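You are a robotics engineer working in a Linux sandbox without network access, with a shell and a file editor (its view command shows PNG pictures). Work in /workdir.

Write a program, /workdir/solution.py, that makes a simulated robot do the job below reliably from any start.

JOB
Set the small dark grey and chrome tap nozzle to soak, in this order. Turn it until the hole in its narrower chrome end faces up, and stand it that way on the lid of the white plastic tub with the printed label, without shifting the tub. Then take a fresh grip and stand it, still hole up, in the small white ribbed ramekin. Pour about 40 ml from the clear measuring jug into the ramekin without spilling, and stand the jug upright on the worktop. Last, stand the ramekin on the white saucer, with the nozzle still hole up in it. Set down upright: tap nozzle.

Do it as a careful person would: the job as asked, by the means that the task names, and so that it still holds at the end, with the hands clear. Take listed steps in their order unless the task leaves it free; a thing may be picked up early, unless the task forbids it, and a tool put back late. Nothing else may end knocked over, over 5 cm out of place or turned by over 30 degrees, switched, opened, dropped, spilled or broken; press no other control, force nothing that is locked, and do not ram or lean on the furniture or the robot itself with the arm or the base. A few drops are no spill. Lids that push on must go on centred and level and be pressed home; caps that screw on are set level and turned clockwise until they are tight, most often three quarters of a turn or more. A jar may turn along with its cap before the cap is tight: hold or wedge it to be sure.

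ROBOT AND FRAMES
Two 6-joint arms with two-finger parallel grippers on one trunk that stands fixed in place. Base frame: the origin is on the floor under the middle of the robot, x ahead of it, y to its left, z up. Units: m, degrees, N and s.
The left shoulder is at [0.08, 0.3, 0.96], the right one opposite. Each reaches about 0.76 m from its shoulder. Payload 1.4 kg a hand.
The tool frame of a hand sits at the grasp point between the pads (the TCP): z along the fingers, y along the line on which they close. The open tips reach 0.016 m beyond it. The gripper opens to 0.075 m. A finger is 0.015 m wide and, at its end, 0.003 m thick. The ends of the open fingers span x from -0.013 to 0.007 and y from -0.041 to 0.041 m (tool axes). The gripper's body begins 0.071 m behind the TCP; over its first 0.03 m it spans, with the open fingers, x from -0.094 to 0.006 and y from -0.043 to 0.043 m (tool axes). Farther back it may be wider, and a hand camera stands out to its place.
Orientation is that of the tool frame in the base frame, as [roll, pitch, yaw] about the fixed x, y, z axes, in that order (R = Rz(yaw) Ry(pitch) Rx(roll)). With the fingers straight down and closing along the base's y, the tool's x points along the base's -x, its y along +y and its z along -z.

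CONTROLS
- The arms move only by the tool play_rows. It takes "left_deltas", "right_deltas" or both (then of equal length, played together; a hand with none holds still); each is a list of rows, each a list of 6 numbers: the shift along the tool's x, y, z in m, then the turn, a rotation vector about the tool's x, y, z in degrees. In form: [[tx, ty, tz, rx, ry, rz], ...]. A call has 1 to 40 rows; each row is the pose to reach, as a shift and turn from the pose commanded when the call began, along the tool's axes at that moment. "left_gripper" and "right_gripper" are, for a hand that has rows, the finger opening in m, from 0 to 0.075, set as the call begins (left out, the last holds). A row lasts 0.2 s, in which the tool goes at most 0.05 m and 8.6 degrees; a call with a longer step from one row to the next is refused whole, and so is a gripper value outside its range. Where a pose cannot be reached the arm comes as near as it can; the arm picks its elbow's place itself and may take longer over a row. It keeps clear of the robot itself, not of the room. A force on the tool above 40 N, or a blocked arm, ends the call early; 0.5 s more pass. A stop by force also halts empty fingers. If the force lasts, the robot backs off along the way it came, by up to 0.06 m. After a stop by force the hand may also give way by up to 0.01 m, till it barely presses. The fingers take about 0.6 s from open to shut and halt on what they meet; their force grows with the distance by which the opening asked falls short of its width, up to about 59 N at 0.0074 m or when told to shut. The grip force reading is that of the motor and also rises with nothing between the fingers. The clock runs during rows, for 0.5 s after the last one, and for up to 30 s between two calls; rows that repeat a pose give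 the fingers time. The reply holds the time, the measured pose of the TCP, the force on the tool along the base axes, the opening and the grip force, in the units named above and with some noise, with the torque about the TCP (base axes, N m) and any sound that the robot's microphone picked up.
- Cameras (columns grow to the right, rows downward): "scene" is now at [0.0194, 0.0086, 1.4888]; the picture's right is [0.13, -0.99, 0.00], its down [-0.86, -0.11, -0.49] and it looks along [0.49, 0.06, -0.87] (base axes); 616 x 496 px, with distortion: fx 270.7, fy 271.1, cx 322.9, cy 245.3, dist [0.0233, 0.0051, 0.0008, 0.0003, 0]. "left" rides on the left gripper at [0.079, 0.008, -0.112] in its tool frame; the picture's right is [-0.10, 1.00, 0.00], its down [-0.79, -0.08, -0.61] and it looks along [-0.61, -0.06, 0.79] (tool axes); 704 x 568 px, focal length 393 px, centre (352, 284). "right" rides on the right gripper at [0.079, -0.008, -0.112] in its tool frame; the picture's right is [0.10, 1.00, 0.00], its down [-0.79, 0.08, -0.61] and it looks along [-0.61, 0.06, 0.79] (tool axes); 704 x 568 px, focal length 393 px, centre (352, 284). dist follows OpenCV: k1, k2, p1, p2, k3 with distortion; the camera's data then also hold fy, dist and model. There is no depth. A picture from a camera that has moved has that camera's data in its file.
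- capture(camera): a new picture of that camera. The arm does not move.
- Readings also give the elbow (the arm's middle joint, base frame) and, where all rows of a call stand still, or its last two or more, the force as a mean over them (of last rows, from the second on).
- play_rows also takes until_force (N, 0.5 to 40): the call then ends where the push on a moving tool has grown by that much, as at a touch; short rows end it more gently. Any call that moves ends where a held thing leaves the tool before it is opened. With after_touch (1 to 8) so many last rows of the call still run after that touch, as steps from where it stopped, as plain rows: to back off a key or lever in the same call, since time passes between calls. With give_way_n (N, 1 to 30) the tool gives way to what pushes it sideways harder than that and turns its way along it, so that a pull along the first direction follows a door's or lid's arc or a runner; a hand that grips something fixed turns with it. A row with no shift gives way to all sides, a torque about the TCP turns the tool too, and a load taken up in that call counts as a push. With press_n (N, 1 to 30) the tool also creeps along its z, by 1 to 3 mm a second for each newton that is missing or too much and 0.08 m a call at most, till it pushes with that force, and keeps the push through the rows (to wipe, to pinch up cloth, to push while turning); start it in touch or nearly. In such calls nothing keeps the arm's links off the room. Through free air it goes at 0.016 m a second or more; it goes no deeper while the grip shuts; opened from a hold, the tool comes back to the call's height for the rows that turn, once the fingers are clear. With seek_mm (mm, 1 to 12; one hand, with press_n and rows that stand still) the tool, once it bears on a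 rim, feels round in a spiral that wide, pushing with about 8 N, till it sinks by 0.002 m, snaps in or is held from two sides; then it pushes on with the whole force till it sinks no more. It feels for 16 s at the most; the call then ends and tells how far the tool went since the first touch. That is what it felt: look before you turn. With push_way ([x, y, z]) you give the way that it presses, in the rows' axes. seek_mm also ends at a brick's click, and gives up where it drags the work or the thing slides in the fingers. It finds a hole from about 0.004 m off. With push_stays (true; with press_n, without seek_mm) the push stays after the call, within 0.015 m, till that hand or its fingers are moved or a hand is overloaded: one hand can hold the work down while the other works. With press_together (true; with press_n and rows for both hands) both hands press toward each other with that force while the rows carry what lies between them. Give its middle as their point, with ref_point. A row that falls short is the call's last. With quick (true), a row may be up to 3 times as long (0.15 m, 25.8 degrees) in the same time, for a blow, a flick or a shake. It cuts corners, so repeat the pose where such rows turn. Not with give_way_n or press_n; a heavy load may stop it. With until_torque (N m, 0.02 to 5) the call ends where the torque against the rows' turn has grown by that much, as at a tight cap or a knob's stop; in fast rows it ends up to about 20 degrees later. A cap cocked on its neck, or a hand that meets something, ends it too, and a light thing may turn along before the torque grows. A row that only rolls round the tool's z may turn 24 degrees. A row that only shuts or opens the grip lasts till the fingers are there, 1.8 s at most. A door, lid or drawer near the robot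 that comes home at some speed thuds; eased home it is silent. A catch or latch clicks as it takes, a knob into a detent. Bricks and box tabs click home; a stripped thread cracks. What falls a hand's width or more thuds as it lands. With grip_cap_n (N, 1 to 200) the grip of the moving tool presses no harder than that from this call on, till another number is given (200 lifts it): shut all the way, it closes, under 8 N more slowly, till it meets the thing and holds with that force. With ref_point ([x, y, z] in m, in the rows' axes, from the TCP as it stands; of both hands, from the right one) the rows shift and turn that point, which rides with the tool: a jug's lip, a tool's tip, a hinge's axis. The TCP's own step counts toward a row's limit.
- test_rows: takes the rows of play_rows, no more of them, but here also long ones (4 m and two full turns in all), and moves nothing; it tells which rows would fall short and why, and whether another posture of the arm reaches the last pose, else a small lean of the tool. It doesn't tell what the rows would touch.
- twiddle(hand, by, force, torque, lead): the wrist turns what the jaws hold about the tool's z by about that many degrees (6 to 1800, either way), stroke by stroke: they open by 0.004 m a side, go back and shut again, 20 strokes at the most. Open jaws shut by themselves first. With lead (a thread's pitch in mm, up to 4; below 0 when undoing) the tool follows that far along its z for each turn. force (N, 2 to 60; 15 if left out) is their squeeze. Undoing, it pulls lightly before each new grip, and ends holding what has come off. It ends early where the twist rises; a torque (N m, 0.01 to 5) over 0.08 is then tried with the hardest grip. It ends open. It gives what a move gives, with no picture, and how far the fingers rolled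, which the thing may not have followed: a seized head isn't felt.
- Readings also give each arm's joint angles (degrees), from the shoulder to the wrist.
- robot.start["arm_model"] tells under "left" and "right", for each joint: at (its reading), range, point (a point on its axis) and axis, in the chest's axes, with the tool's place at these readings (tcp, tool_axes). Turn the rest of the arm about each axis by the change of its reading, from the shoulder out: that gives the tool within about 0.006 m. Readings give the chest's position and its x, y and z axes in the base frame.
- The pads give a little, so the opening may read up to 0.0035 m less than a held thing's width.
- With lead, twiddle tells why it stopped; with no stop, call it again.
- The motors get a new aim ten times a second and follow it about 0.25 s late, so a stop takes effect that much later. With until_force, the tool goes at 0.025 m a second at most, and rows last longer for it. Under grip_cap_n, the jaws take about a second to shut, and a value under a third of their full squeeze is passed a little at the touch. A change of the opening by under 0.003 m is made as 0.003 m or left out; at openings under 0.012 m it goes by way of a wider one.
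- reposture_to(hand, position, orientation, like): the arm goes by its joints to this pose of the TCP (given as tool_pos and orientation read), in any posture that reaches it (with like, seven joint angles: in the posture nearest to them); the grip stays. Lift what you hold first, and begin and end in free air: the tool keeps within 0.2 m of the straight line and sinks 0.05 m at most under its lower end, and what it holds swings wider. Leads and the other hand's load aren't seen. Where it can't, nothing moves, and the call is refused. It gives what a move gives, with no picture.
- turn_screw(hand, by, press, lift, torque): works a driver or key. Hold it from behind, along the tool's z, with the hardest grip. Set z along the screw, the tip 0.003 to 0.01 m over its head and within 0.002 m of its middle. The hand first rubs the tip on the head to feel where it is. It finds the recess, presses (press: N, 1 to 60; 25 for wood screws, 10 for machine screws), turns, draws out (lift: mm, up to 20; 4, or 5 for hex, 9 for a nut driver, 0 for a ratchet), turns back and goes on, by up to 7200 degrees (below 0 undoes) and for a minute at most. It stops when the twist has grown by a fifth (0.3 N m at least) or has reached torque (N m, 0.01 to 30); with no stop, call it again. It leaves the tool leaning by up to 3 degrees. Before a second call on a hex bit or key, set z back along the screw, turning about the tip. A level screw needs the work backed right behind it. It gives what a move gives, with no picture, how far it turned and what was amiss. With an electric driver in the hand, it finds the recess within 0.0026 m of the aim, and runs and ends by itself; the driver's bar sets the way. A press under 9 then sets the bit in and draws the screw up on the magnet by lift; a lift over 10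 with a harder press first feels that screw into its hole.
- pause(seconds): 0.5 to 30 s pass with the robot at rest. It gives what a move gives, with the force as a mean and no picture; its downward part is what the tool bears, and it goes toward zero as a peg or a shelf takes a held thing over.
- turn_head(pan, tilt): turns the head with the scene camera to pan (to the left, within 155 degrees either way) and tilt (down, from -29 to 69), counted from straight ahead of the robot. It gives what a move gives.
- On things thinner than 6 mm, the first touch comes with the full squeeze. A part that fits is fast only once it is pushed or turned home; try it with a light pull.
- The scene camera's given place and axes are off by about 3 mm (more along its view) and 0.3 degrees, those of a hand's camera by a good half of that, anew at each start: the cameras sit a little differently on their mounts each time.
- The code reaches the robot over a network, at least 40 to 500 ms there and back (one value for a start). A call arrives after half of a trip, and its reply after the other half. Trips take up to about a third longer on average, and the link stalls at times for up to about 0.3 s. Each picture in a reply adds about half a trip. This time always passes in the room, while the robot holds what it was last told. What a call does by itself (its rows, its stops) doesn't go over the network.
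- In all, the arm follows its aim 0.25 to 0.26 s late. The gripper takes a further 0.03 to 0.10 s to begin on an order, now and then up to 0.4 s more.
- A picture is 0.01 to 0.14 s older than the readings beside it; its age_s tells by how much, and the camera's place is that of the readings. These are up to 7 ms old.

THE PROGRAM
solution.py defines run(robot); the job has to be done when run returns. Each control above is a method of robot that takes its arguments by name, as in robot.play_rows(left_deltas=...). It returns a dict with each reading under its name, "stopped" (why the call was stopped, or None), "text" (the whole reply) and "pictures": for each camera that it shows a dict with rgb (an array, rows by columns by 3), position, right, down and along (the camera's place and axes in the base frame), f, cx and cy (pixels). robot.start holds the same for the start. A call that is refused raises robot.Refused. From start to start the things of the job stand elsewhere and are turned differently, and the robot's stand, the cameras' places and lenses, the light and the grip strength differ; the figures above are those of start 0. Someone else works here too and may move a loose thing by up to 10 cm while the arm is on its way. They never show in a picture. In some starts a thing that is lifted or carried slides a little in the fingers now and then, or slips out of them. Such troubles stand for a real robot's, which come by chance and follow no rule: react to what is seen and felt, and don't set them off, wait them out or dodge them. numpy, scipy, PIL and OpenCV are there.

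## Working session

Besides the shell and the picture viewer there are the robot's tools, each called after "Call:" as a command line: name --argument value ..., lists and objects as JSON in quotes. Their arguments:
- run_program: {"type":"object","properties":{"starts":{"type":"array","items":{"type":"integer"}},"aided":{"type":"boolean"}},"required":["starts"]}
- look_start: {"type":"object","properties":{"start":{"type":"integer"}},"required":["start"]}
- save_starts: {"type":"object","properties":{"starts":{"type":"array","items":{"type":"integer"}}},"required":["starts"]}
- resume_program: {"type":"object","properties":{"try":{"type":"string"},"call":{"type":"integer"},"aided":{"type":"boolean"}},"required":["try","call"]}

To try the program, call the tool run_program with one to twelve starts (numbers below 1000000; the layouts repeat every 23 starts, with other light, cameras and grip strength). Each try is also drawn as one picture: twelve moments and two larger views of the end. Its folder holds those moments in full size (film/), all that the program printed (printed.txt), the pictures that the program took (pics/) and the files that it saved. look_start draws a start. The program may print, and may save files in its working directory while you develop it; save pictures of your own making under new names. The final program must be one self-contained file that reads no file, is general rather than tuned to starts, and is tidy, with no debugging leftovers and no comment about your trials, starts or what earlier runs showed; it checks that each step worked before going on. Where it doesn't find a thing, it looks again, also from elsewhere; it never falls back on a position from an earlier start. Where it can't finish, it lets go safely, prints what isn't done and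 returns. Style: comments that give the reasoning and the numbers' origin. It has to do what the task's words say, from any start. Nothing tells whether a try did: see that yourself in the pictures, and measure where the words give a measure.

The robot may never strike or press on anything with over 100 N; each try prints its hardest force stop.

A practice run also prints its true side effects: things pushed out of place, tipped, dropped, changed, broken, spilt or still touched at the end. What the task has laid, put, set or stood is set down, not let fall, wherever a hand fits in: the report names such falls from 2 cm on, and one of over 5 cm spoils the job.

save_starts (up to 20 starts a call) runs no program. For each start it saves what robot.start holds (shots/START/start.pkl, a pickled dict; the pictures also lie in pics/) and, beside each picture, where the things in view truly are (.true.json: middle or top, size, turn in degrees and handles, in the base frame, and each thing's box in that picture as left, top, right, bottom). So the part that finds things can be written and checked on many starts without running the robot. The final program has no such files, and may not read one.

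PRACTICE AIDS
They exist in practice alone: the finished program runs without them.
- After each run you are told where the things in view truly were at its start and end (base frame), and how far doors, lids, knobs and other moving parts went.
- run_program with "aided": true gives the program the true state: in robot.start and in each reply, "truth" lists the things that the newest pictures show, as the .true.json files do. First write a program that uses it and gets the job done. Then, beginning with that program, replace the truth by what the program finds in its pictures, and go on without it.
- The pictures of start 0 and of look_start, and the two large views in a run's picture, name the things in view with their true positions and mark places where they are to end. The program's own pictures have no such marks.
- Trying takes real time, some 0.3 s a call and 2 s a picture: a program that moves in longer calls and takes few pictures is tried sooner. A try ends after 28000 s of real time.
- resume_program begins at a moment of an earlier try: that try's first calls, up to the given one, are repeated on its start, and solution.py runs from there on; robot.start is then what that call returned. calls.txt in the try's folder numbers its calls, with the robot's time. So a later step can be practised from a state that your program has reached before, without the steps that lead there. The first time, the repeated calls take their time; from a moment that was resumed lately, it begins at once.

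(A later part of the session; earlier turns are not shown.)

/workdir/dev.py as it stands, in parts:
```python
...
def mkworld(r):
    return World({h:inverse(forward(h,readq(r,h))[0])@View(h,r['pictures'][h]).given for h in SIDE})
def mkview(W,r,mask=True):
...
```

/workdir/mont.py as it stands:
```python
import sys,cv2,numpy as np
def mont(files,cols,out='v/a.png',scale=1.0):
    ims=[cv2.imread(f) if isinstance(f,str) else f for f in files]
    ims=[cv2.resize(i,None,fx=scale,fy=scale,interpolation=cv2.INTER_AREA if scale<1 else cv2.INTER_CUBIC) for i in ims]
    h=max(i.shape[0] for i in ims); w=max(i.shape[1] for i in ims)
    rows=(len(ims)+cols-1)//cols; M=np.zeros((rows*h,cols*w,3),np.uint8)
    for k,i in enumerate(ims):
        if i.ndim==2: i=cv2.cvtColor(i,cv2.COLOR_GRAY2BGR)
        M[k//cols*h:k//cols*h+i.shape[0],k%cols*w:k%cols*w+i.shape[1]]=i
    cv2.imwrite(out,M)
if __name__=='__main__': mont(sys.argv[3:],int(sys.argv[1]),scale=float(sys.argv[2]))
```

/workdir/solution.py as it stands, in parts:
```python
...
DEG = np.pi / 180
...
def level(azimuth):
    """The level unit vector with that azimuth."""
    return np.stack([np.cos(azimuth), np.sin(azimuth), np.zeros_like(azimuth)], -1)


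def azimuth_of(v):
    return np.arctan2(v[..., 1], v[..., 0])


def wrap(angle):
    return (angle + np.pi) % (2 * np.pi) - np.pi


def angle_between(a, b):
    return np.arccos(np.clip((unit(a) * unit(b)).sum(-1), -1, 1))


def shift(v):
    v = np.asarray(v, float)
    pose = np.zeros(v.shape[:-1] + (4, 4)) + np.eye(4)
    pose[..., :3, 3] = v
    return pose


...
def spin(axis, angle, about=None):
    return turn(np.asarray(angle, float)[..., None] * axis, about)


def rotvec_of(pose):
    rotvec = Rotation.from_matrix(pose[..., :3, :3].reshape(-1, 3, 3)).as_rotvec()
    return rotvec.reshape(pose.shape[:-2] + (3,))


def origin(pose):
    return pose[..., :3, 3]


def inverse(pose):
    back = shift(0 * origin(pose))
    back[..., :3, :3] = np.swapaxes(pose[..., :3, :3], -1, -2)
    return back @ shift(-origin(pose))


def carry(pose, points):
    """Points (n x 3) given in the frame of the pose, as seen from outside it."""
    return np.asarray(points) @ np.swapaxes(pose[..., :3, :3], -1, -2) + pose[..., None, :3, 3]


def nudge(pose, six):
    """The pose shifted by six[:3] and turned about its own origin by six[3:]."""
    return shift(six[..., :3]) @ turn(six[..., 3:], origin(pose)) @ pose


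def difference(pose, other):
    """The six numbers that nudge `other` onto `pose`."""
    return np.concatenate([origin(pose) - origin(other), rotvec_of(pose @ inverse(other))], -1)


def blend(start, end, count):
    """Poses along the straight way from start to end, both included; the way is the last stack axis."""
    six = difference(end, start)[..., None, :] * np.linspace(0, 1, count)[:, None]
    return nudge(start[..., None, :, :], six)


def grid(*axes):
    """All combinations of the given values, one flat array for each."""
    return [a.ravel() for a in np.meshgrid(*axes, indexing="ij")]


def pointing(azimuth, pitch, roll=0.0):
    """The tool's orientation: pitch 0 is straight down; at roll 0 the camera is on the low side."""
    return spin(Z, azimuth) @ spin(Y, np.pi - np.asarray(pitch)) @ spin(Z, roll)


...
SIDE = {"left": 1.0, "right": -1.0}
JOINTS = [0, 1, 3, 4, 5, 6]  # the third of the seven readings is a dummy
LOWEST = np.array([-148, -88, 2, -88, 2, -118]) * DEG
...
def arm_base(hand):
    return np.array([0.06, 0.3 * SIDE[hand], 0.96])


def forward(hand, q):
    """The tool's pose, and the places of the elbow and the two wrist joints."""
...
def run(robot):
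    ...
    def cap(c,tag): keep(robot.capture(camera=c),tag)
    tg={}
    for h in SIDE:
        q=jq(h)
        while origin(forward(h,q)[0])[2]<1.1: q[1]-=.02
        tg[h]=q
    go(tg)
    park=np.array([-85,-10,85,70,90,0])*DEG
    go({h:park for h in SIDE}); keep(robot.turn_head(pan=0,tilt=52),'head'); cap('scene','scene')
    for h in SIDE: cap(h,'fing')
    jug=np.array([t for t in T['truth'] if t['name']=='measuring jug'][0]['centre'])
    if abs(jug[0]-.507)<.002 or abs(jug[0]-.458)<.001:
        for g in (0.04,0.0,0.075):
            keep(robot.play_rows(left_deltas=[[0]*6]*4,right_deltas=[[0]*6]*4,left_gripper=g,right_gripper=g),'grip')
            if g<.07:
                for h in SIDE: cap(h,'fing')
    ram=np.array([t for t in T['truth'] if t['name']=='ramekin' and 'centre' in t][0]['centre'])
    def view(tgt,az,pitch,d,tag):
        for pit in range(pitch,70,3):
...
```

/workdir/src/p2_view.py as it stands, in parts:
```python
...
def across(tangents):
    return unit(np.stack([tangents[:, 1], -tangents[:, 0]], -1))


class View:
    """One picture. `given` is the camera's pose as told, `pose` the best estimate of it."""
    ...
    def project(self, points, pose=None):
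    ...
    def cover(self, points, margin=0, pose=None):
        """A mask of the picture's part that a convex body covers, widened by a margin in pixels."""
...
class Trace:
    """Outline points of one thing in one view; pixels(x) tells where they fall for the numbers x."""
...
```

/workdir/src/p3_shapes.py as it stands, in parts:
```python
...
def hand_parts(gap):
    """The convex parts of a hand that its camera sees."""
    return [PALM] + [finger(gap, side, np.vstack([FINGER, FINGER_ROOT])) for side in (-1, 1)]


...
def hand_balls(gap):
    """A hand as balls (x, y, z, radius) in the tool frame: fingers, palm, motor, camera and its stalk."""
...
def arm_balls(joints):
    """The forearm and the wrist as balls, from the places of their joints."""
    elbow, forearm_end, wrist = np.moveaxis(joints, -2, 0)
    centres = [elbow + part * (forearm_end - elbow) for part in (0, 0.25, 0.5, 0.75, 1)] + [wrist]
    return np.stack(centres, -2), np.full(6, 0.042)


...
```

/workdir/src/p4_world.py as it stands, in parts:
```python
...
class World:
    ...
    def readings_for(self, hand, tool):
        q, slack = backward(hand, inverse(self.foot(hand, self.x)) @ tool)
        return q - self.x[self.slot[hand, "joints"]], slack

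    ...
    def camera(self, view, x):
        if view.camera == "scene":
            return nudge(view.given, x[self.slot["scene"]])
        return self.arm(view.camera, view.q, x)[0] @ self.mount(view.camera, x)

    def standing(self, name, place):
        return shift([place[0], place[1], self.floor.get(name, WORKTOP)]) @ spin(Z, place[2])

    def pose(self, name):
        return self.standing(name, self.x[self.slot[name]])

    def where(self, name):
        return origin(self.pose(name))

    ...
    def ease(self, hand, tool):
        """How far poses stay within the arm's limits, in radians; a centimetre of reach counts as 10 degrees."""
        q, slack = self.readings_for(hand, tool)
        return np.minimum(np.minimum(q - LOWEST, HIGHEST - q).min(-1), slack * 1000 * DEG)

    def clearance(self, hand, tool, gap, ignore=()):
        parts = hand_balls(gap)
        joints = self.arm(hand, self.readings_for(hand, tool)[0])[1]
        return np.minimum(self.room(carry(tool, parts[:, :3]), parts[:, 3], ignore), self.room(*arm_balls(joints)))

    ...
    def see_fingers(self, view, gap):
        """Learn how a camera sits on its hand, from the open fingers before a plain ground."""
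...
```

```bash
cd /workdir && cat > src/p5_motion.py <<'EOF'
# ---------------------------------------------------------------- moving

BRISK, CALM, GENTLE = (0.03, 6 * DEG), (0.012, 3 * DEG), (0.004, 1.5 * DEG)  # the most that a row goes
PARKED = np.array([-85, -10, 85, 70, 90, 0]) * DEG  # swung outward, out of the head's view
ALOFT = WORKTOP + 0.2  # a hand above this clears the jug, the tallest thing about


class Trouble(Exception):
    """A step did not work out; the text tells why."""


def paced(path, pace):
    """Rows along a path of poses, which speed up and slow down smoothly."""
    steps = difference(path[1:], path[:-1])
    costs = np.maximum(np.linalg.norm(steps[:, :3], axis=1) / pace[0], np.linalg.norm(steps[:, 3:], axis=1) / pace[1])
    walked = np.append(0, np.cumsum(costs + 1e-9))
    ramp = min(3, int(walked[-1]))  # rows of speeding up, and as many of slowing down
    count = int(np.ceil(walked[-1])) + ramp
    speeds = np.minimum(np.minimum(np.arange(1, count + 1), np.arange(count, 0, -1)), ramp + 1)
    places = np.interp(np.cumsum(speeds) / speeds.sum() * walked[-1], walked, np.arange(len(path)))
    before = np.minimum(places.astype(int), len(steps) - 1)
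    return nudge(path[before], steps[before] * (places - before)[:, None])


class Rig:
    """The robot, moved in true poses: the world model turns them into what the arms should read."""

    def __init__(self, robot):
        self.robot = robot
        self.readings = dict(robot.start)
        self.world = World({hand: inverse(self.read(hand)) @ View(hand, robot.start["pictures"][hand]).given
                            for hand in SIDE})
        self.held = {}  # hand: (name of the thing, its pose in the tool frame)

    def call(self, control, **arguments):
        reply = getattr(self.robot, control)(**arguments)
        self.readings.update(reply)
        return reply

    def q(self, hand):
        return np.array(self.readings[hand + "_joint angles"])[JOINTS] * DEG

    def gap(self, hand):
        return self.readings[hand + "_finger_gap"]

    def read(self, hand):
        angles = np.array(self.readings[hand + "_orientation"]) * DEG
        return shift(self.readings[hand + "_tool_pos"]) @ spin(Z, angles[2]) @ spin(Y, angles[1]) @ spin(X, angles[0])

    def tool(self, hand):
        return self.world.arm(hand, self.q(hand))[0]

    # ---- rows

    def play(self, hand, joint_path, pace, **options):
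        """Run through joint readings. Returns why the robot stopped early, if it did."""
        # Rows count from the last command, which lies off the measured pose by the arm's sag and
        # friction. Counting them from the measured pose carries that lead along.
        base = forward(hand, self.q(hand))[0]
        rows = paced(np.concatenate([base[None], forward(hand, joint_path)[0]]), pace)
        for first in range(0, len(rows), 40):
            deltas = inverse(base) @ rows[first:first + 40]
            options[hand + "_deltas"] = np.hstack([origin(deltas), rotvec_of(deltas) / DEG]).tolist()
            stopped = self.call("play_rows", **options)["stopped"]
            if stopped:
                return stopped
            base = base @ deltas[-1]
        return None

    def follow(self, hand, path, pace=CALM, **options):
        if self.world.ease(hand, path).min() < -3 * DEG:
            raise Trouble(f"the {hand} arm can't reach where it has to")
        return self.play(hand, self.world.readings_for(hand, path)[0], pace, **options)

    def slide(self, hand, goal, pace=CALM, **options):
        """Go straight to a pose."""
        return self.follow(hand, blend(self.tool(hand), goal, 9)[1:], pace, **options)

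    def settle(self, hand, goal, within=0.002, tries=4):
        """Correct what sag and friction leave of the way to a pose."""
        for _ in range(tries):
            miss = difference(goal, self.tool(hand))
            if np.linalg.norm(miss[:3]) < within and np.linalg.norm(miss[3:]) < within / 0.1:
                break
            self.slide(hand, goal, GENTLE)

    def grip(self, hand, gap, force=200, rows=3):
        self.call("play_rows", **{hand + "_deltas": [[0.0] * 6] * rows, hand + "_gripper": gap, "grip_cap_n": force})

    # ---- ways through the room

    def room_along(self, hand, joint_path):
        """The clearance of the arm, the hand and its load at each step of a way."""
        tool, joints = self.world.arm(hand, joint_path)
        parts = hand_balls(self.gap(hand))
        if hand in self.held:
            name, hold = self.held[hand]
            parts = np.vstack([parts, np.column_stack([carry(hold, LOADS[name][:, :3]), LOADS[name][:, 3]])])
        return np.minimum(self.world.room(carry(tool, parts[:, :3]), parts[:, 3]), self.world.room(*arm_balls(joints)))

    def raised(self, hand, q, height):
        """The posture with the shoulder tipped back until the whole hand is above a height."""
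        steps = np.arange(0, max(q[1] - LOWEST[1] - 8 * DEG, DEG), 2 * DEG)
        postures = q - steps[:, None] * np.eye(6)[1]
        parts = hand_balls(OPEN)
        lowest = (carry(self.world.arm(hand, postures)[0], parts[:, :3])[..., 2] - parts[:, 3]).min(-1)
        return postures[np.argmax(np.minimum(lowest, height))]

    def swing(self, hand, goal, pace=BRISK, **options):
        """Go by the joints to a posture, lifting the arm over whatever is in the way."""
        start = self.q(hand)
        best = None
        for height in (0, ALOFT - 0.06, ALOFT, ALOFT + 0.06):
            corners = [start, self.raised(hand, start, height), self.raised(hand, goal, height), goal]
            path = np.vstack([np.linspace(a, b, 25) for a, b in zip(corners, corners[1:])])
            room = self.room_along(hand, path)
            # Keep 4 cm clear, but for the way out of and into a tighter place.
            gone = np.append(0, np.cumsum(np.abs(np.diff(path, axis=0)).max(1)))
            wanted = np.minimum(0.04, np.minimum(room[0] + 0.08 * gone, room[-1] + 0.08 * (gone[-1] - gone)))
            lack = (wanted - room).max()
            if best is None or lack < best[0]:
                best = lack, path
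            if lack < 0.004:
                break
        stopped = self.play(hand, best[1], pace, **options)
        if stopped:
            raise Trouble(f"the {hand} arm was stopped: {stopped}")

    def travel(self, hand, goal, pace=BRISK, **options):
        self.swing(hand, self.world.readings_for(hand, goal)[0], pace, **options)

    def park(self, hand):
        if np.abs(self.q(hand) - PARKED).max() > 10 * DEG:
            self.swing(hand, PARKED)

    # ---- pictures

    def view(self, camera, picture=None):
        """A new picture, with the robot's own parts masked out."""
        view = View(camera, picture or self.call("capture", camera=camera)["pictures"][camera])
        view.q = None if camera == "scene" else self.q(camera)
        view.pose = self.world.camera(view, self.world.x)
        for hand in SIDE:
            tool, joints = self.world.arm(hand, self.q(hand))
            parts = [carry(tool, part) for part in hand_parts(self.gap(hand))]
            if hand != camera:
                cube = 0.045 * np.stack(grid([-1, 1], [-1, 1], [-1, 1]), -1)
                chain = [arm_base(hand), *joints, origin(tool @ shift([-0.044, 0, -0.11]))]
                parts += [np.vstack([a + cube, b + cube]) for a, b in zip(chain, chain[1:])]
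            for part in parts:
                view.free &= 1 - view.cover(part, 5)
        return view


EOF
cat > harness.py <<'EOF'
# ---- development harness (not part of the final program)
import pickle, traceback
np.set_printoptions(precision=4,suppress=True,linewidth=200)
class Logged:
    def __init__(s,robot): s.r=robot; s.start=robot.start; s.Refused=robot.Refused; s.log=[('start',{},s.strip(robot.start))]; s.last=dict(robot.start); s.notes=[]
    def strip(s,r):
        r=dict(r); r.pop('text',None)
        if r.get('pictures'): r['pictures']={c:{k:v for k,v in p.items() if k!='rgb'} for c,p in r['pictures'].items()}
        return r
    def __getattr__(s,name):
        def f(**kw):
            r=getattr(s.r,name)(**kw); s.log.append((name,kw,s.strip(r))); s.last.update(r); return r
        return f
    def tru(s,name,src=None):
        t=[x for x in (src or s.last)['truth'] if x['name']==name and (name=='used saucer' or 'centre' in x)]
        return t[0] if t else None
    def show(s,*names):
        return ' '.join(f"{n.split()[-1]}:{t['centre']} y{t['yaw']} t{t['tilt']}"+str({k:v for k,v in t.items() if k not in('name','centre','yaw','tilt','size','foot_top_z','handles')} or '') for n in names for t in [s.tru(n)] if t)
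def logged(job):
    def run(robot):
        L=Logged(robot)
        try: job(L)
        except Exception: traceback.print_exc(file=__import__('sys').stdout)
        finally: pickle.dump((L.log,L.notes),open('log.pkl','wb'))
    return run
def aided_setup(L):
    rig=Rig(L); W=rig.world
    for n,t in (('bowl','noodle bowl'),('tub','tub lid'),('ramekin','ramekin'),('saucer','used saucer')):
        t=L.tru(t) or L.tru('tap nozzle'); W.put(n,(t.get('centre') or t['top'])[:2])
    j=L.tru('measuring jug'); yaw=j['yaw']*DEG; W.put('jug',np.r_[(np.array(j['centre'])-.0145*level(np.array(yaw)))[:2],yaw])
    return rig
def vantage(rig,hand,target,distance,azs=None,pitches=(24,30,36,42,48),ray=(-.28,0,.96)):
    W=rig.world; a0=azimuth_of(target-arm_base(hand))
    az,pit=grid(a0+np.array([0,-15,15,-30,30])*DEG if azs is None else azs,np.array(pitches)*DEG)
    P=shift(target)@pointing(az,pit)@shift(-origin(W.mounts[hand])-distance*np.array(ray))
    ok=(W.ease(hand,P)>6*DEG)&(W.clearance(hand,P,OPEN)>.03); cost=pit+.3*abs(wrap(az-az[0]))+100*~ok
    if not ok.any(): print('no vantage',hand,target,distance)
    return P[cost.argmin()]
EOF
cat > e4.py <<'EOF'
def job(L):
    rig=aided_setup(L); W=rig.world
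    def P(*a): print(len(L.log)-1,*a)
    def err(h,g): d=difference(g,rig.tool(h)); return f"err {(d[:3]*1e3).round(1)} {(d[3:]/DEG).round(1)} F {L.last[h+'_force']} T {L.last[h+'_ft_torque']}"
    for h in SIDE: rig.play(h,np.linspace(rig.q(h),rig.raised(h,rig.q(h),ALOFT),9),BRISK); rig.park(h)
    rig.call('turn_head',pan=0,tilt=52); P(W.see(rig.view('scene')))
    for h in SIDE:
        v=View(h,rig.call('capture',camera=h)['pictures'][h]); P(W.see_fingers(v,rig.gap(h)))
    h='left'
    for tgt,d in ((W.where('ramekin')+[.04,0,.03],.36),(W.where('jug')+[0,-.03,.1],.3)):
        g=vantage(rig,h,tgt,d); rig.travel(h,g); v=rig.view(h); P(err(h,g),W.see(v))
    def tr(z):
        px=lambda z:v.project(carry(W.standing('jug',z),JUG_RIM)); uv=px(z)
        return [Trace('jug',v,px,across(np.roll(uv,-1,0)-np.roll(uv,1,0)),'line',6)]
    z0=W.x[W.slot['jug']]; z,c,s=fit(tr,z0,np.diag([.005,.005,.05])**2,(12,8,5,3,3)); P('jug',z-z0,s); W.put('jug',z)
    J=W.pose('jug'); G=shift([.094,0,.1])@pointing(-90*DEG,60*DEG)@shift([0,0,.006])
    rig.travel(h,J@G@shift([0,0,-.07]),left_gripper=.03); rig.settle(h,J@G@shift([0,0,-.05])); P(err(h,J@G@shift([0,0,-.05]))); v=rig.view(h); P(W.see(v))
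    rig.slide(h,J@G@shift([0,0,-.012])); P(err(h,J@G@shift([0,0,-.012]))); rig.slide(h,J@G,GENTLE); P(err(h,J@G)); rig.settle(h,J@G); P(err(h,J@G)); rig.view(h)
    rig.grip(h,0.0,rows=5); P('gap',rig.gap(h),L.last['left_gripper_force'],err(h,J@G),L.show('measuring jug')); rig.view(h)
    hold=inverse(rig.tool(h))@J; W.floor.pop('jug'); rig.held[h]=('jug',hold)
    r='right'
    for tgt,d in ((W.where('ramekin')+[.04,0,.03],.4),(W.where('ramekin')+[0,0,.03],.25)):
        g=vantage(rig,r,tgt,d,azs=np.array([75,60,90,45])*DEG,pitches=(0,6,12,18,24,30,36)); rig.travel(r,g); v=rig.view(r); P(err(r,g),W.see(v))
    def jugerr():
        E=rig.tool(h)@hold; c=origin(E@shift([.0145,0,.0725])); t=L.tru('measuring jug')
        return f"jug true-est {((t['centre']-c)*1e3).round(0)} tilt {t['tilt']} est {angle_between(E[:3,2],Z)/DEG:.1f} yaw {t['yaw']}"
    g=shift(.06*Z)@J@inverse(hold); P(rig.slide(h,g,GENTLE),err(h,g),jugerr()); rig.settle(h,g,.003); P(err(h,g),jugerr(),rig.gap(h)); rig.view(h); rig.view('scene')
    chi=-130*DEG
    def pour(tilt):
        lip=W.where('ramekin')+np.array([0,0,.08])-.012*level(np.array(chi))
        Q=shift(lip)@spin(Z,chi+np.pi)@spin(Y,-tilt)@shift(-LIP)
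        low=(carry(Q,LOADS['jug'][:,:3])[...,2]).min(-1); return shift(np.maximum(WORKTOP+.06-low,0)[...,None]*Z)@Q@inverse(hold)
    g=pour(np.array(0.)); P(rig.slide(h,g),err(h,g),jugerr())
    g=pour(np.arange(0,61,5)*DEG); P(rig.follow(h,g,CALM),err(h,g[-1]),jugerr()); rig.settle(h,g[-1],.003); P(err(h,g[-1]),jugerr()); rig.view(h); rig.view('scene'); rig.view(r)
    for t in range(66,85,2):
        g=pour(np.array(t*DEG)); rig.slide(h,g,(.004,.7*DEG)); rig.call('pause',seconds=1.0); P(t,err(h,g),jugerr(),L.show('ramekin')); rig.view(r)
        if t%4==2: rig.view(h)
    g=pour(np.arange(80,-1,-5)*DEG); rig.follow(h,g,CALM); rig.view(r)
    g=shift(.06*Z)@J@inverse(hold); rig.slide(h,g); P(err(h,g),jugerr())
    g=shift(-.012*Z)@J@inverse(hold); P(rig.slide(h,g,GENTLE,until_force=8),err(h,g),jugerr())
    rig.grip(h,.03,rows=5); P(err(h,g),L.show('measuring jug')); rig.slide(h,rig.tool(h)@shift([0,0,-.07])); P(L.show('measuring jug'))
run=logged(job)
EOF
cat src/p*.py harness.py e4.py > solution.py; python3 -c "import solution"
```

```text
(no output)
```

Call:
run_program --starts '[6]' --aided true

```text
start 6: the program ran to its end; ended at 154 s after 80 calls; force stops 0; side effects: spilled 11 ml or g; something was spilt; picture: runs/007_start6/film.png
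truly, at the start (base frame, m): tap nozzle middle [0.555, -0.302, 0.876], turned 159.0 degrees; tub lid middle [0.453, -0.133, 0.936], turned -89.0 degrees; ramekin top [0.456, 0.061, 0.858], turned 51.0 degrees; measuring jug middle [0.48, 0.291, 0.922], turned 107.0 degrees; ramekin middle [0.456, 0.061, 0.873], turned 51.0 degrees; right worktop top [0.72, -0.15, 0.85], turned -90.0 degrees; used saucer top [0.66, -0.096, 0.856], turned 7.0 degrees; scouring paste tub middle [0.453, -0.133, 0.896], turned -89.0 degrees; noodle bowl middle [0.55, -0.3, 0.892], turned -90.0 degrees; top drawer middle [0.674, 0.25, 0.734], slid to 0.0 (shut 0.0, open 0.575); teaspoon middle [0.685, 0.205, 0.857], turned -68.0 degrees; saucer middle [0.66, -0.096, 0.86], turned 7.0 degrees; tumbler middle [0.715, 0.325, 0.896], turned -90.0 degrees; mug middle [0.695, 0.42, 0.897], turned 145.0 degrees; left food cupboard door middle [0.429, -0.251, 0.486], turned to 0.0 degrees (shut 0.0, open 108.0); sink plug middle [0.688, 0.533, 0.865], turned -90.0 degrees
truly, at the end (base frame, m): tub lid middle [0.453, -0.133, 0.936], turned -89.0 degrees; ramekin top [0.456, 0.061, 0.858], turned 51.0 degrees; measuring jug middle [0.517, 0.284, 0.922], turned 106.0 degrees; ramekin middle [0.456, 0.061, 0.873], turned 51.0 degrees; right worktop top [0.72, -0.15, 0.85], turned -90.0 degrees; used saucer top [0.66, -0.096, 0.856], turned 7.0 degrees; scouring paste tub middle [0.453, -0.133, 0.896], turned -89.0 degrees; saucer middle [0.66, -0.096, 0.86], turned 7.0 degrees; mug middle [0.695, 0.42, 0.897], turned 145.0 degrees; tumbler middle [0.715, 0.325, 0.896], turned -90.0 degrees; teaspoon middle [0.685, 0.205, 0.857], turned -68.0 degrees; sink plug middle [0.688, 0.533, 0.865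], turned -90.0 degrees; noodle bowl middle [0.55, -0.3, 0.892], turned -90.0 degrees; top drawer middle [0.674, 0.25, 0.734], slid to 0.0 (shut 0.0, open 0.575)
truly, parts that move: top drawer slides from 0 (shut) to 575 (open) mm: 0 at the start, 0 to 0 on the way, 0 at the end; left food cupboard door turns from 0 (shut) to 108 (open) degrees: 0 at the start, 0 to 0 on the way, 0 at the end; second drawer slides from 0 (shut) to 575 (open) mm: 0 at the start, 0 to 0 on the way, 0 at the end
 -3.2  1.7] F [5.2, -0.8, -2.0] T [0.03, 0.12, -0.03] jug true-est [ 18. -16.  -6.] tilt 61 est 58.0 yaw 41.0
36 err [ 0.7 -1.1  2.5] [-0.3 -0.3 -0.3] F [2.2, -0.6, -4.8] T [0.08, -0.01, -0.04] jug true-est [ 18. -16.  -6.] tilt 63 est 60.0 yaw 47.0
41 66 err [ -5.5 -11.  -10.7] [ 0.4  1.3 -2.3] F [4.8, 1.6, -2.8] T [-0.01, 0.09, -0.15] jug true-est [ 20. -13.  -4.] tilt 69 est 66.5 yaw 53.0 ramekin:[0.456, 0.061, 0.873] y51.0 t0
45 68 err [ -3.6  -9.3 -12.8] [ 0.3  2.5 -2.3] F [7.4, 3.3, -1.6] T [-0.06, 0.15, -0.23] jug true-est [ 20. -12.  -4.] tilt 72 est 69.4 yaw 56.0 ramekin:[0.456, 0.061, 0.873] y51.0 t0
48 70 err [ -2.6  -8.  -12.6] [ 0.6  2.4 -1.7] F [6.9, 4.2, -1.4] T [-0.21, 0.07, -0.16] jug true-est [ 20. -12.  -3.] tilt 74 est 71.1 yaw 57.0 ramekin:[0.456, 0.061, 0.873] y51.0 t0
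52 72 err [ -1.5  -7.2 -12.8] [ 0.8  2.1 -1.5] F [8.2, 6.8, 0.6] T [-0.25, 0.18, -0.31] jug true-est [ 20. -13.  -3.] tilt 75 est 72.7 yaw 57.0 ramekin:[0.456, 0.061, 0.873] y51.0 t0
55 74 err [-0.6 -5.8 -8.5] [ 0.6  1.3 -1.1] F [7.3, 8.2, 2.1] T [-0.28, 0.28, -0.31] jug true-est [ 21. -11.  -2.] tilt 77 est 74.4 yaw 54.0 ramekin:[0.456, 0.061, 0.873] y51.0 t0
59 76 err [-0.5 -6.4 -6.4] [ 0.5  0.9 -1.2] F [9.6, 9.1, 1.9] T [-0.28, 0.3, -0.29] jug true-est [ 20. -11.  -2.] tilt 78 est 76.2 yaw 53.0 ramekin:[0.456, 0.061, 0.873] y51.0 t0
62 78 err [-0.3 -6.9 -5.3] [-0.   1.  -1.2] F [9.2, 10.7, 3.0] T [-0.22, 0.19, -0.3] jug true-est [ 20. -11.  -2.] tilt 81 est 78.6 yaw 52.0 ramekin:[0.456, 0.061, 0.873] y51.0 t0
66 80 err [ 0.2 -7.4 -2.9] [ 0.4  0.4 -1.5] F [11.0, 11.3, 3.4] T [-0.2, 0.19, -0.32] jug true-est [ 20. -10.  -2.] tilt 82 est 80.0 yaw 52.0 ramekin:[0.456, 0.061, 0.873] y51.0 t0
69 82 err [-0.6 -9.2 -2.1] [ 0.8  0.3 -1.9] F [11.2, 13.8, 4.8] T [-0.31, 0.3, -0.41] jug true-est [20. -9. -2.] tilt 84 est 81.6 yaw 53.0 ramekin:[0.456, 0.061, 0.873] y51.0 t0
73 84 err [ -1.7 -13.2  -3.7] [ 0.7  0.8 -2.5] F [13.6, 15.7, 4.0] T [-0.34, 0.21, -0.44] jug true-est [21. -8. -1.] tilt 86 est 84.0 yaw 59.0 ramekin:[0.456, 0.061, 0.873] y51.0 t0
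77 err [-29.6  59.2  33.6] [-1.4 -7.9 15.5] F [-3.5, -0.2, -3.5] T [0.22, -0.02, -0.01] jug true-est [27. -3. -7.] tilt 9 est 8.1 yaw 93.0
78 None err [-12.4   7.6 -10.7] [1.6 2.3 1.2] F [2.8, -1.4, 1.3] T [-0.05, 0.09, -0.11] jug true-est [25.  0. -1.] tilt 2 est 2.8 yaw 106.0
79 err [-11.8   4.9 -10.1] [1.3 2.2 0.5] F [3.1, -0.1, 0.7] T [0.0, 0.06, -0.09] jug:[0.517, 0.284, 0.922] y106.0 t0
80 jug:[0.517, 0.284, 0.922] y106.0 t0
```

```bash
cd /workdir && head -22 runs/007_start6/printed.txt | cut -c1-230; python3 - <<'EOF'
from dev import *
d='runs/007_start6/pics/'; import os
fs=sorted(f for f in os.listdir(d) if f.endswith('png')); print(fs)
ims=[cv2.imread(d+f) for f in fs if int(f[:3])>=14 and int(f[:3])<=40]
ims=[i if i.shape[0]<500 else i[::-1,::-1] for i in ims]
mont(ims,4,scale=.68)
EOF
```

```text
6 {'bowl': 0.8775510204081632, 'tub': 1.0, 'ramekin': 1.0, 'saucer': 1.0}
7 0.96875
8 0.984375
10 err [-0.2 -1.1 -4. ] [ 0.7  0.1 -0.1] F [-7.3, 3.8, -6.4] T [0.0, -0.04, 0.02] {'bowl': 0.9117647058823529, 'tub': 0.8648648648648649, 'ramekin': 1.0, 'saucer': 1.0}
12 err [-0.9  1.4  1.4] [-0.7 -0.7  0.5] F [-1.8, -0.4, -1.0] T [-0.02, -0.06, -0.02] {'ramekin': 1.0, 'saucer': 1.0}
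12 jug [-0.0014  0.0033  0.025 ] {'jug': (120, 102)}
17 err [-2.1 -0.9 -3.2] [-0.2  0.5  0.1] F [1.6, -0.8, 2.8] T [-0.01, 0.03, 0.0]
18 {}
19 err [6.  1.1 6.2] [ 0.1 -1.1 -0.4] F [-3.5, 0.0, -0.7] T [0.02, -0.04, 0.03]
20 err [-0.2 -0.   0.4] [ 0.1 -0.4  0. ] F [-3.9, -1.0, 0.0] T [0.0, 0.01, 0.02]
20 err [-0.2 -0.   0.4] [ 0.1 -0.4  0. ] F [-3.9, -1.0, 0.0] T [0.0, 0.01, 0.02]
22 gap 0.0089 58.2 err [-0.8  1.1  0.1] [ 0.3 -0.2  0.3] F [-3.9, -0.8, -0.1] T [-0.06, -0.06, -0.1] jug:[0.491, 0.292, 0.923] y100.0 t0
25 err [-0.7  2.8 -5.3] [-0.6  0.3  0.5] F [-4.9, -3.4, -5.3] T [-0.02, 0.01, -0.06] {'ramekin': 1.0, 'saucer': 1.0}
27 err [ 2.1  1.9 -0.6] [ 0.1 -0.3 -0.5] F [-9.7, -8.6, -5.6] T [0.02, -0.08, 0.04] {'ramekin': 1.0}
28 None err [14.4 -1.3 31.1] [-0.4 -6.3 -0.1] F [-0.4, 0.6, -6.2] T [0.21, 0.05, 0.02] jug true-est [23.  3. -8.] tilt 8 est 6.3 yaw 107.0
30 err [ 1.8 -1.   0.2] [-0.2 -0.5  0.1] F [0.4, 0.2, -5.5] T [0.3, 0.2, 0.0] jug true-est [24.  4. -6.] tilt 4 est 0.5 yaw 107.0 0.0084
33 None err [-10.3  -7.4 -33.4] [-1.4  4.8 -1.5] F [-5.4, 0.7, -3.5] T [0.27, -0.05, 0.08] jug true-est [ 20. -17.  -4.] tilt 8 est 5.0 yaw 51.0
34 None err [ 0.7  4.4 19. ] [-0.2 -3.2  1.7] F [5.2, -0.8, -2.0] T [0.03, 0.12, -0.03] jug true-est [ 18. -16.  -6.] tilt 61 est 58.0 yaw 41.0
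36 err [ 0.7 -1.1  2.5] [-0.3 -0.3 -0.3] F [2.2, -0.6, -4.8] T [0.08, -0.01, -0.04] jug true-est [ 18. -16.  -6.] tilt 63 est 60.0 yaw 47.0
41 66 err [ -5.5 -11.  -10.7] [ 0.4  1.3 -2.3] F [4.8, 1.6, -2.8] T [-0.01, 0.09, -0.15] jug true-est [ 20. -13.  -4.] tilt 69 est 66.5 yaw 53.0 ramekin:[0.456, 0.061, 0.873] y51.0 t0
45 68 err [ -3.6  -9.3 -12.8] [ 0.3  2.5 -2.3] F [7.4, 3.3, -1.6] T [-0.06, 0.15, -0.23] jug true-est [ 20. -12.  -4.] tilt 72 est 69.4 yaw 56.0 ramekin:[0.456, 0.061, 0.873] y51.0 t0
48 70 err [ -2.6  -8.  -12.6] [ 0.6  2.4 -1.7] F [6.9, 4.2, -1.4] T [-0.21, 0.07, -0.16] jug true-est [ 20. -12.  -3.] tilt 74 est 71.1 yaw 57.0 ramekin:[0.456, 0.061, 0.873] y51.0 t0
['000_left.png', '000_right.png', '000_scene.png', '008_scene.png', '009_left.png', '010_right.png', '013_left.png', '015_left.png', '023_left.png', '027_left.png', '029_left.png', '032_right.png', '034_right.png', '039_left.png', '040_scene.png', '047_left.png', '048_scene.png', '049_right.png', '053_right.png', '054_left.png', '058_right.png', '061_right.png', '063_left.png', '066_right.png', '070_right.png', '071_left.png', '075_right.png', '078_right.png', '079_left.png', '083_right.png', '086_right.png', '088_left.png', '091_right.png', '094_right.png']
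```

View /workdir/v/a.png

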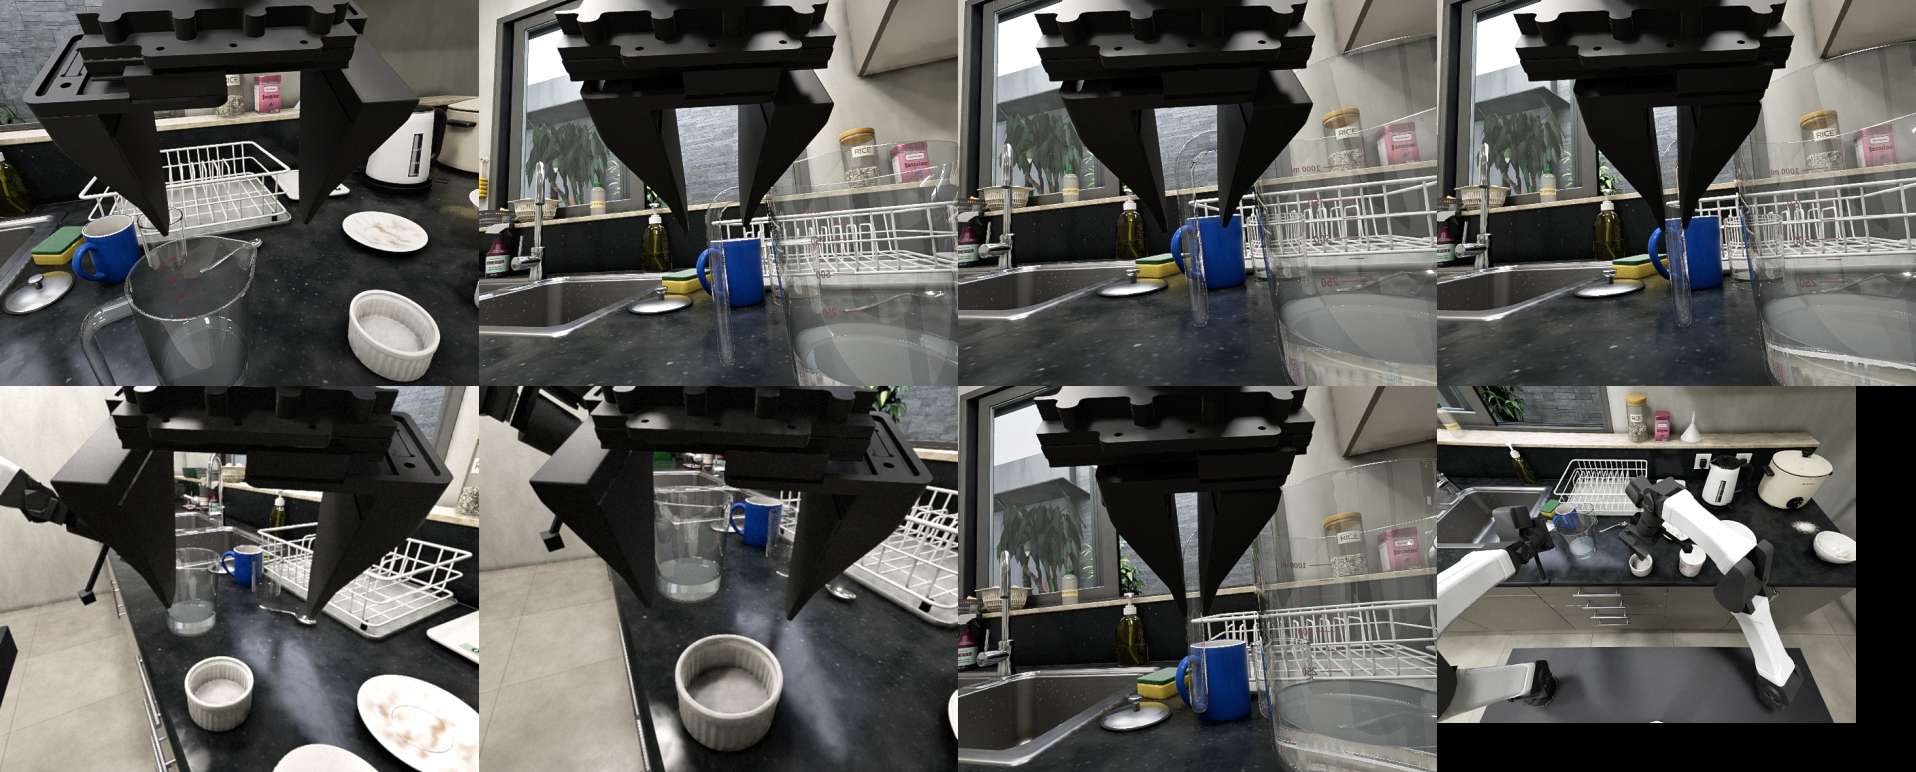

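```bash
cd /workdir && python3 - <<'EOF'
from dev import *
d='runs/007_start6/pics/'; import os
fs=sorted(f for f in os.listdir(d) if f.endswith('png'))
ims=[cv2.imread(d+f)[::-1,::-1][120:,130:590] for f in fs if int(f[:3])>=49 and 'right' in f]
mont(ims,4,scale=1)
ims=[cv2.imread(d+f)[::-1,::-1] for f in fs if int(f[:3])>=47 and 'left' in f]+[cv2.imread(d+'048_scene.png')]
mont(ims,3,'v/b.png',scale=.9)
EOF
```

```text
(no output)
```

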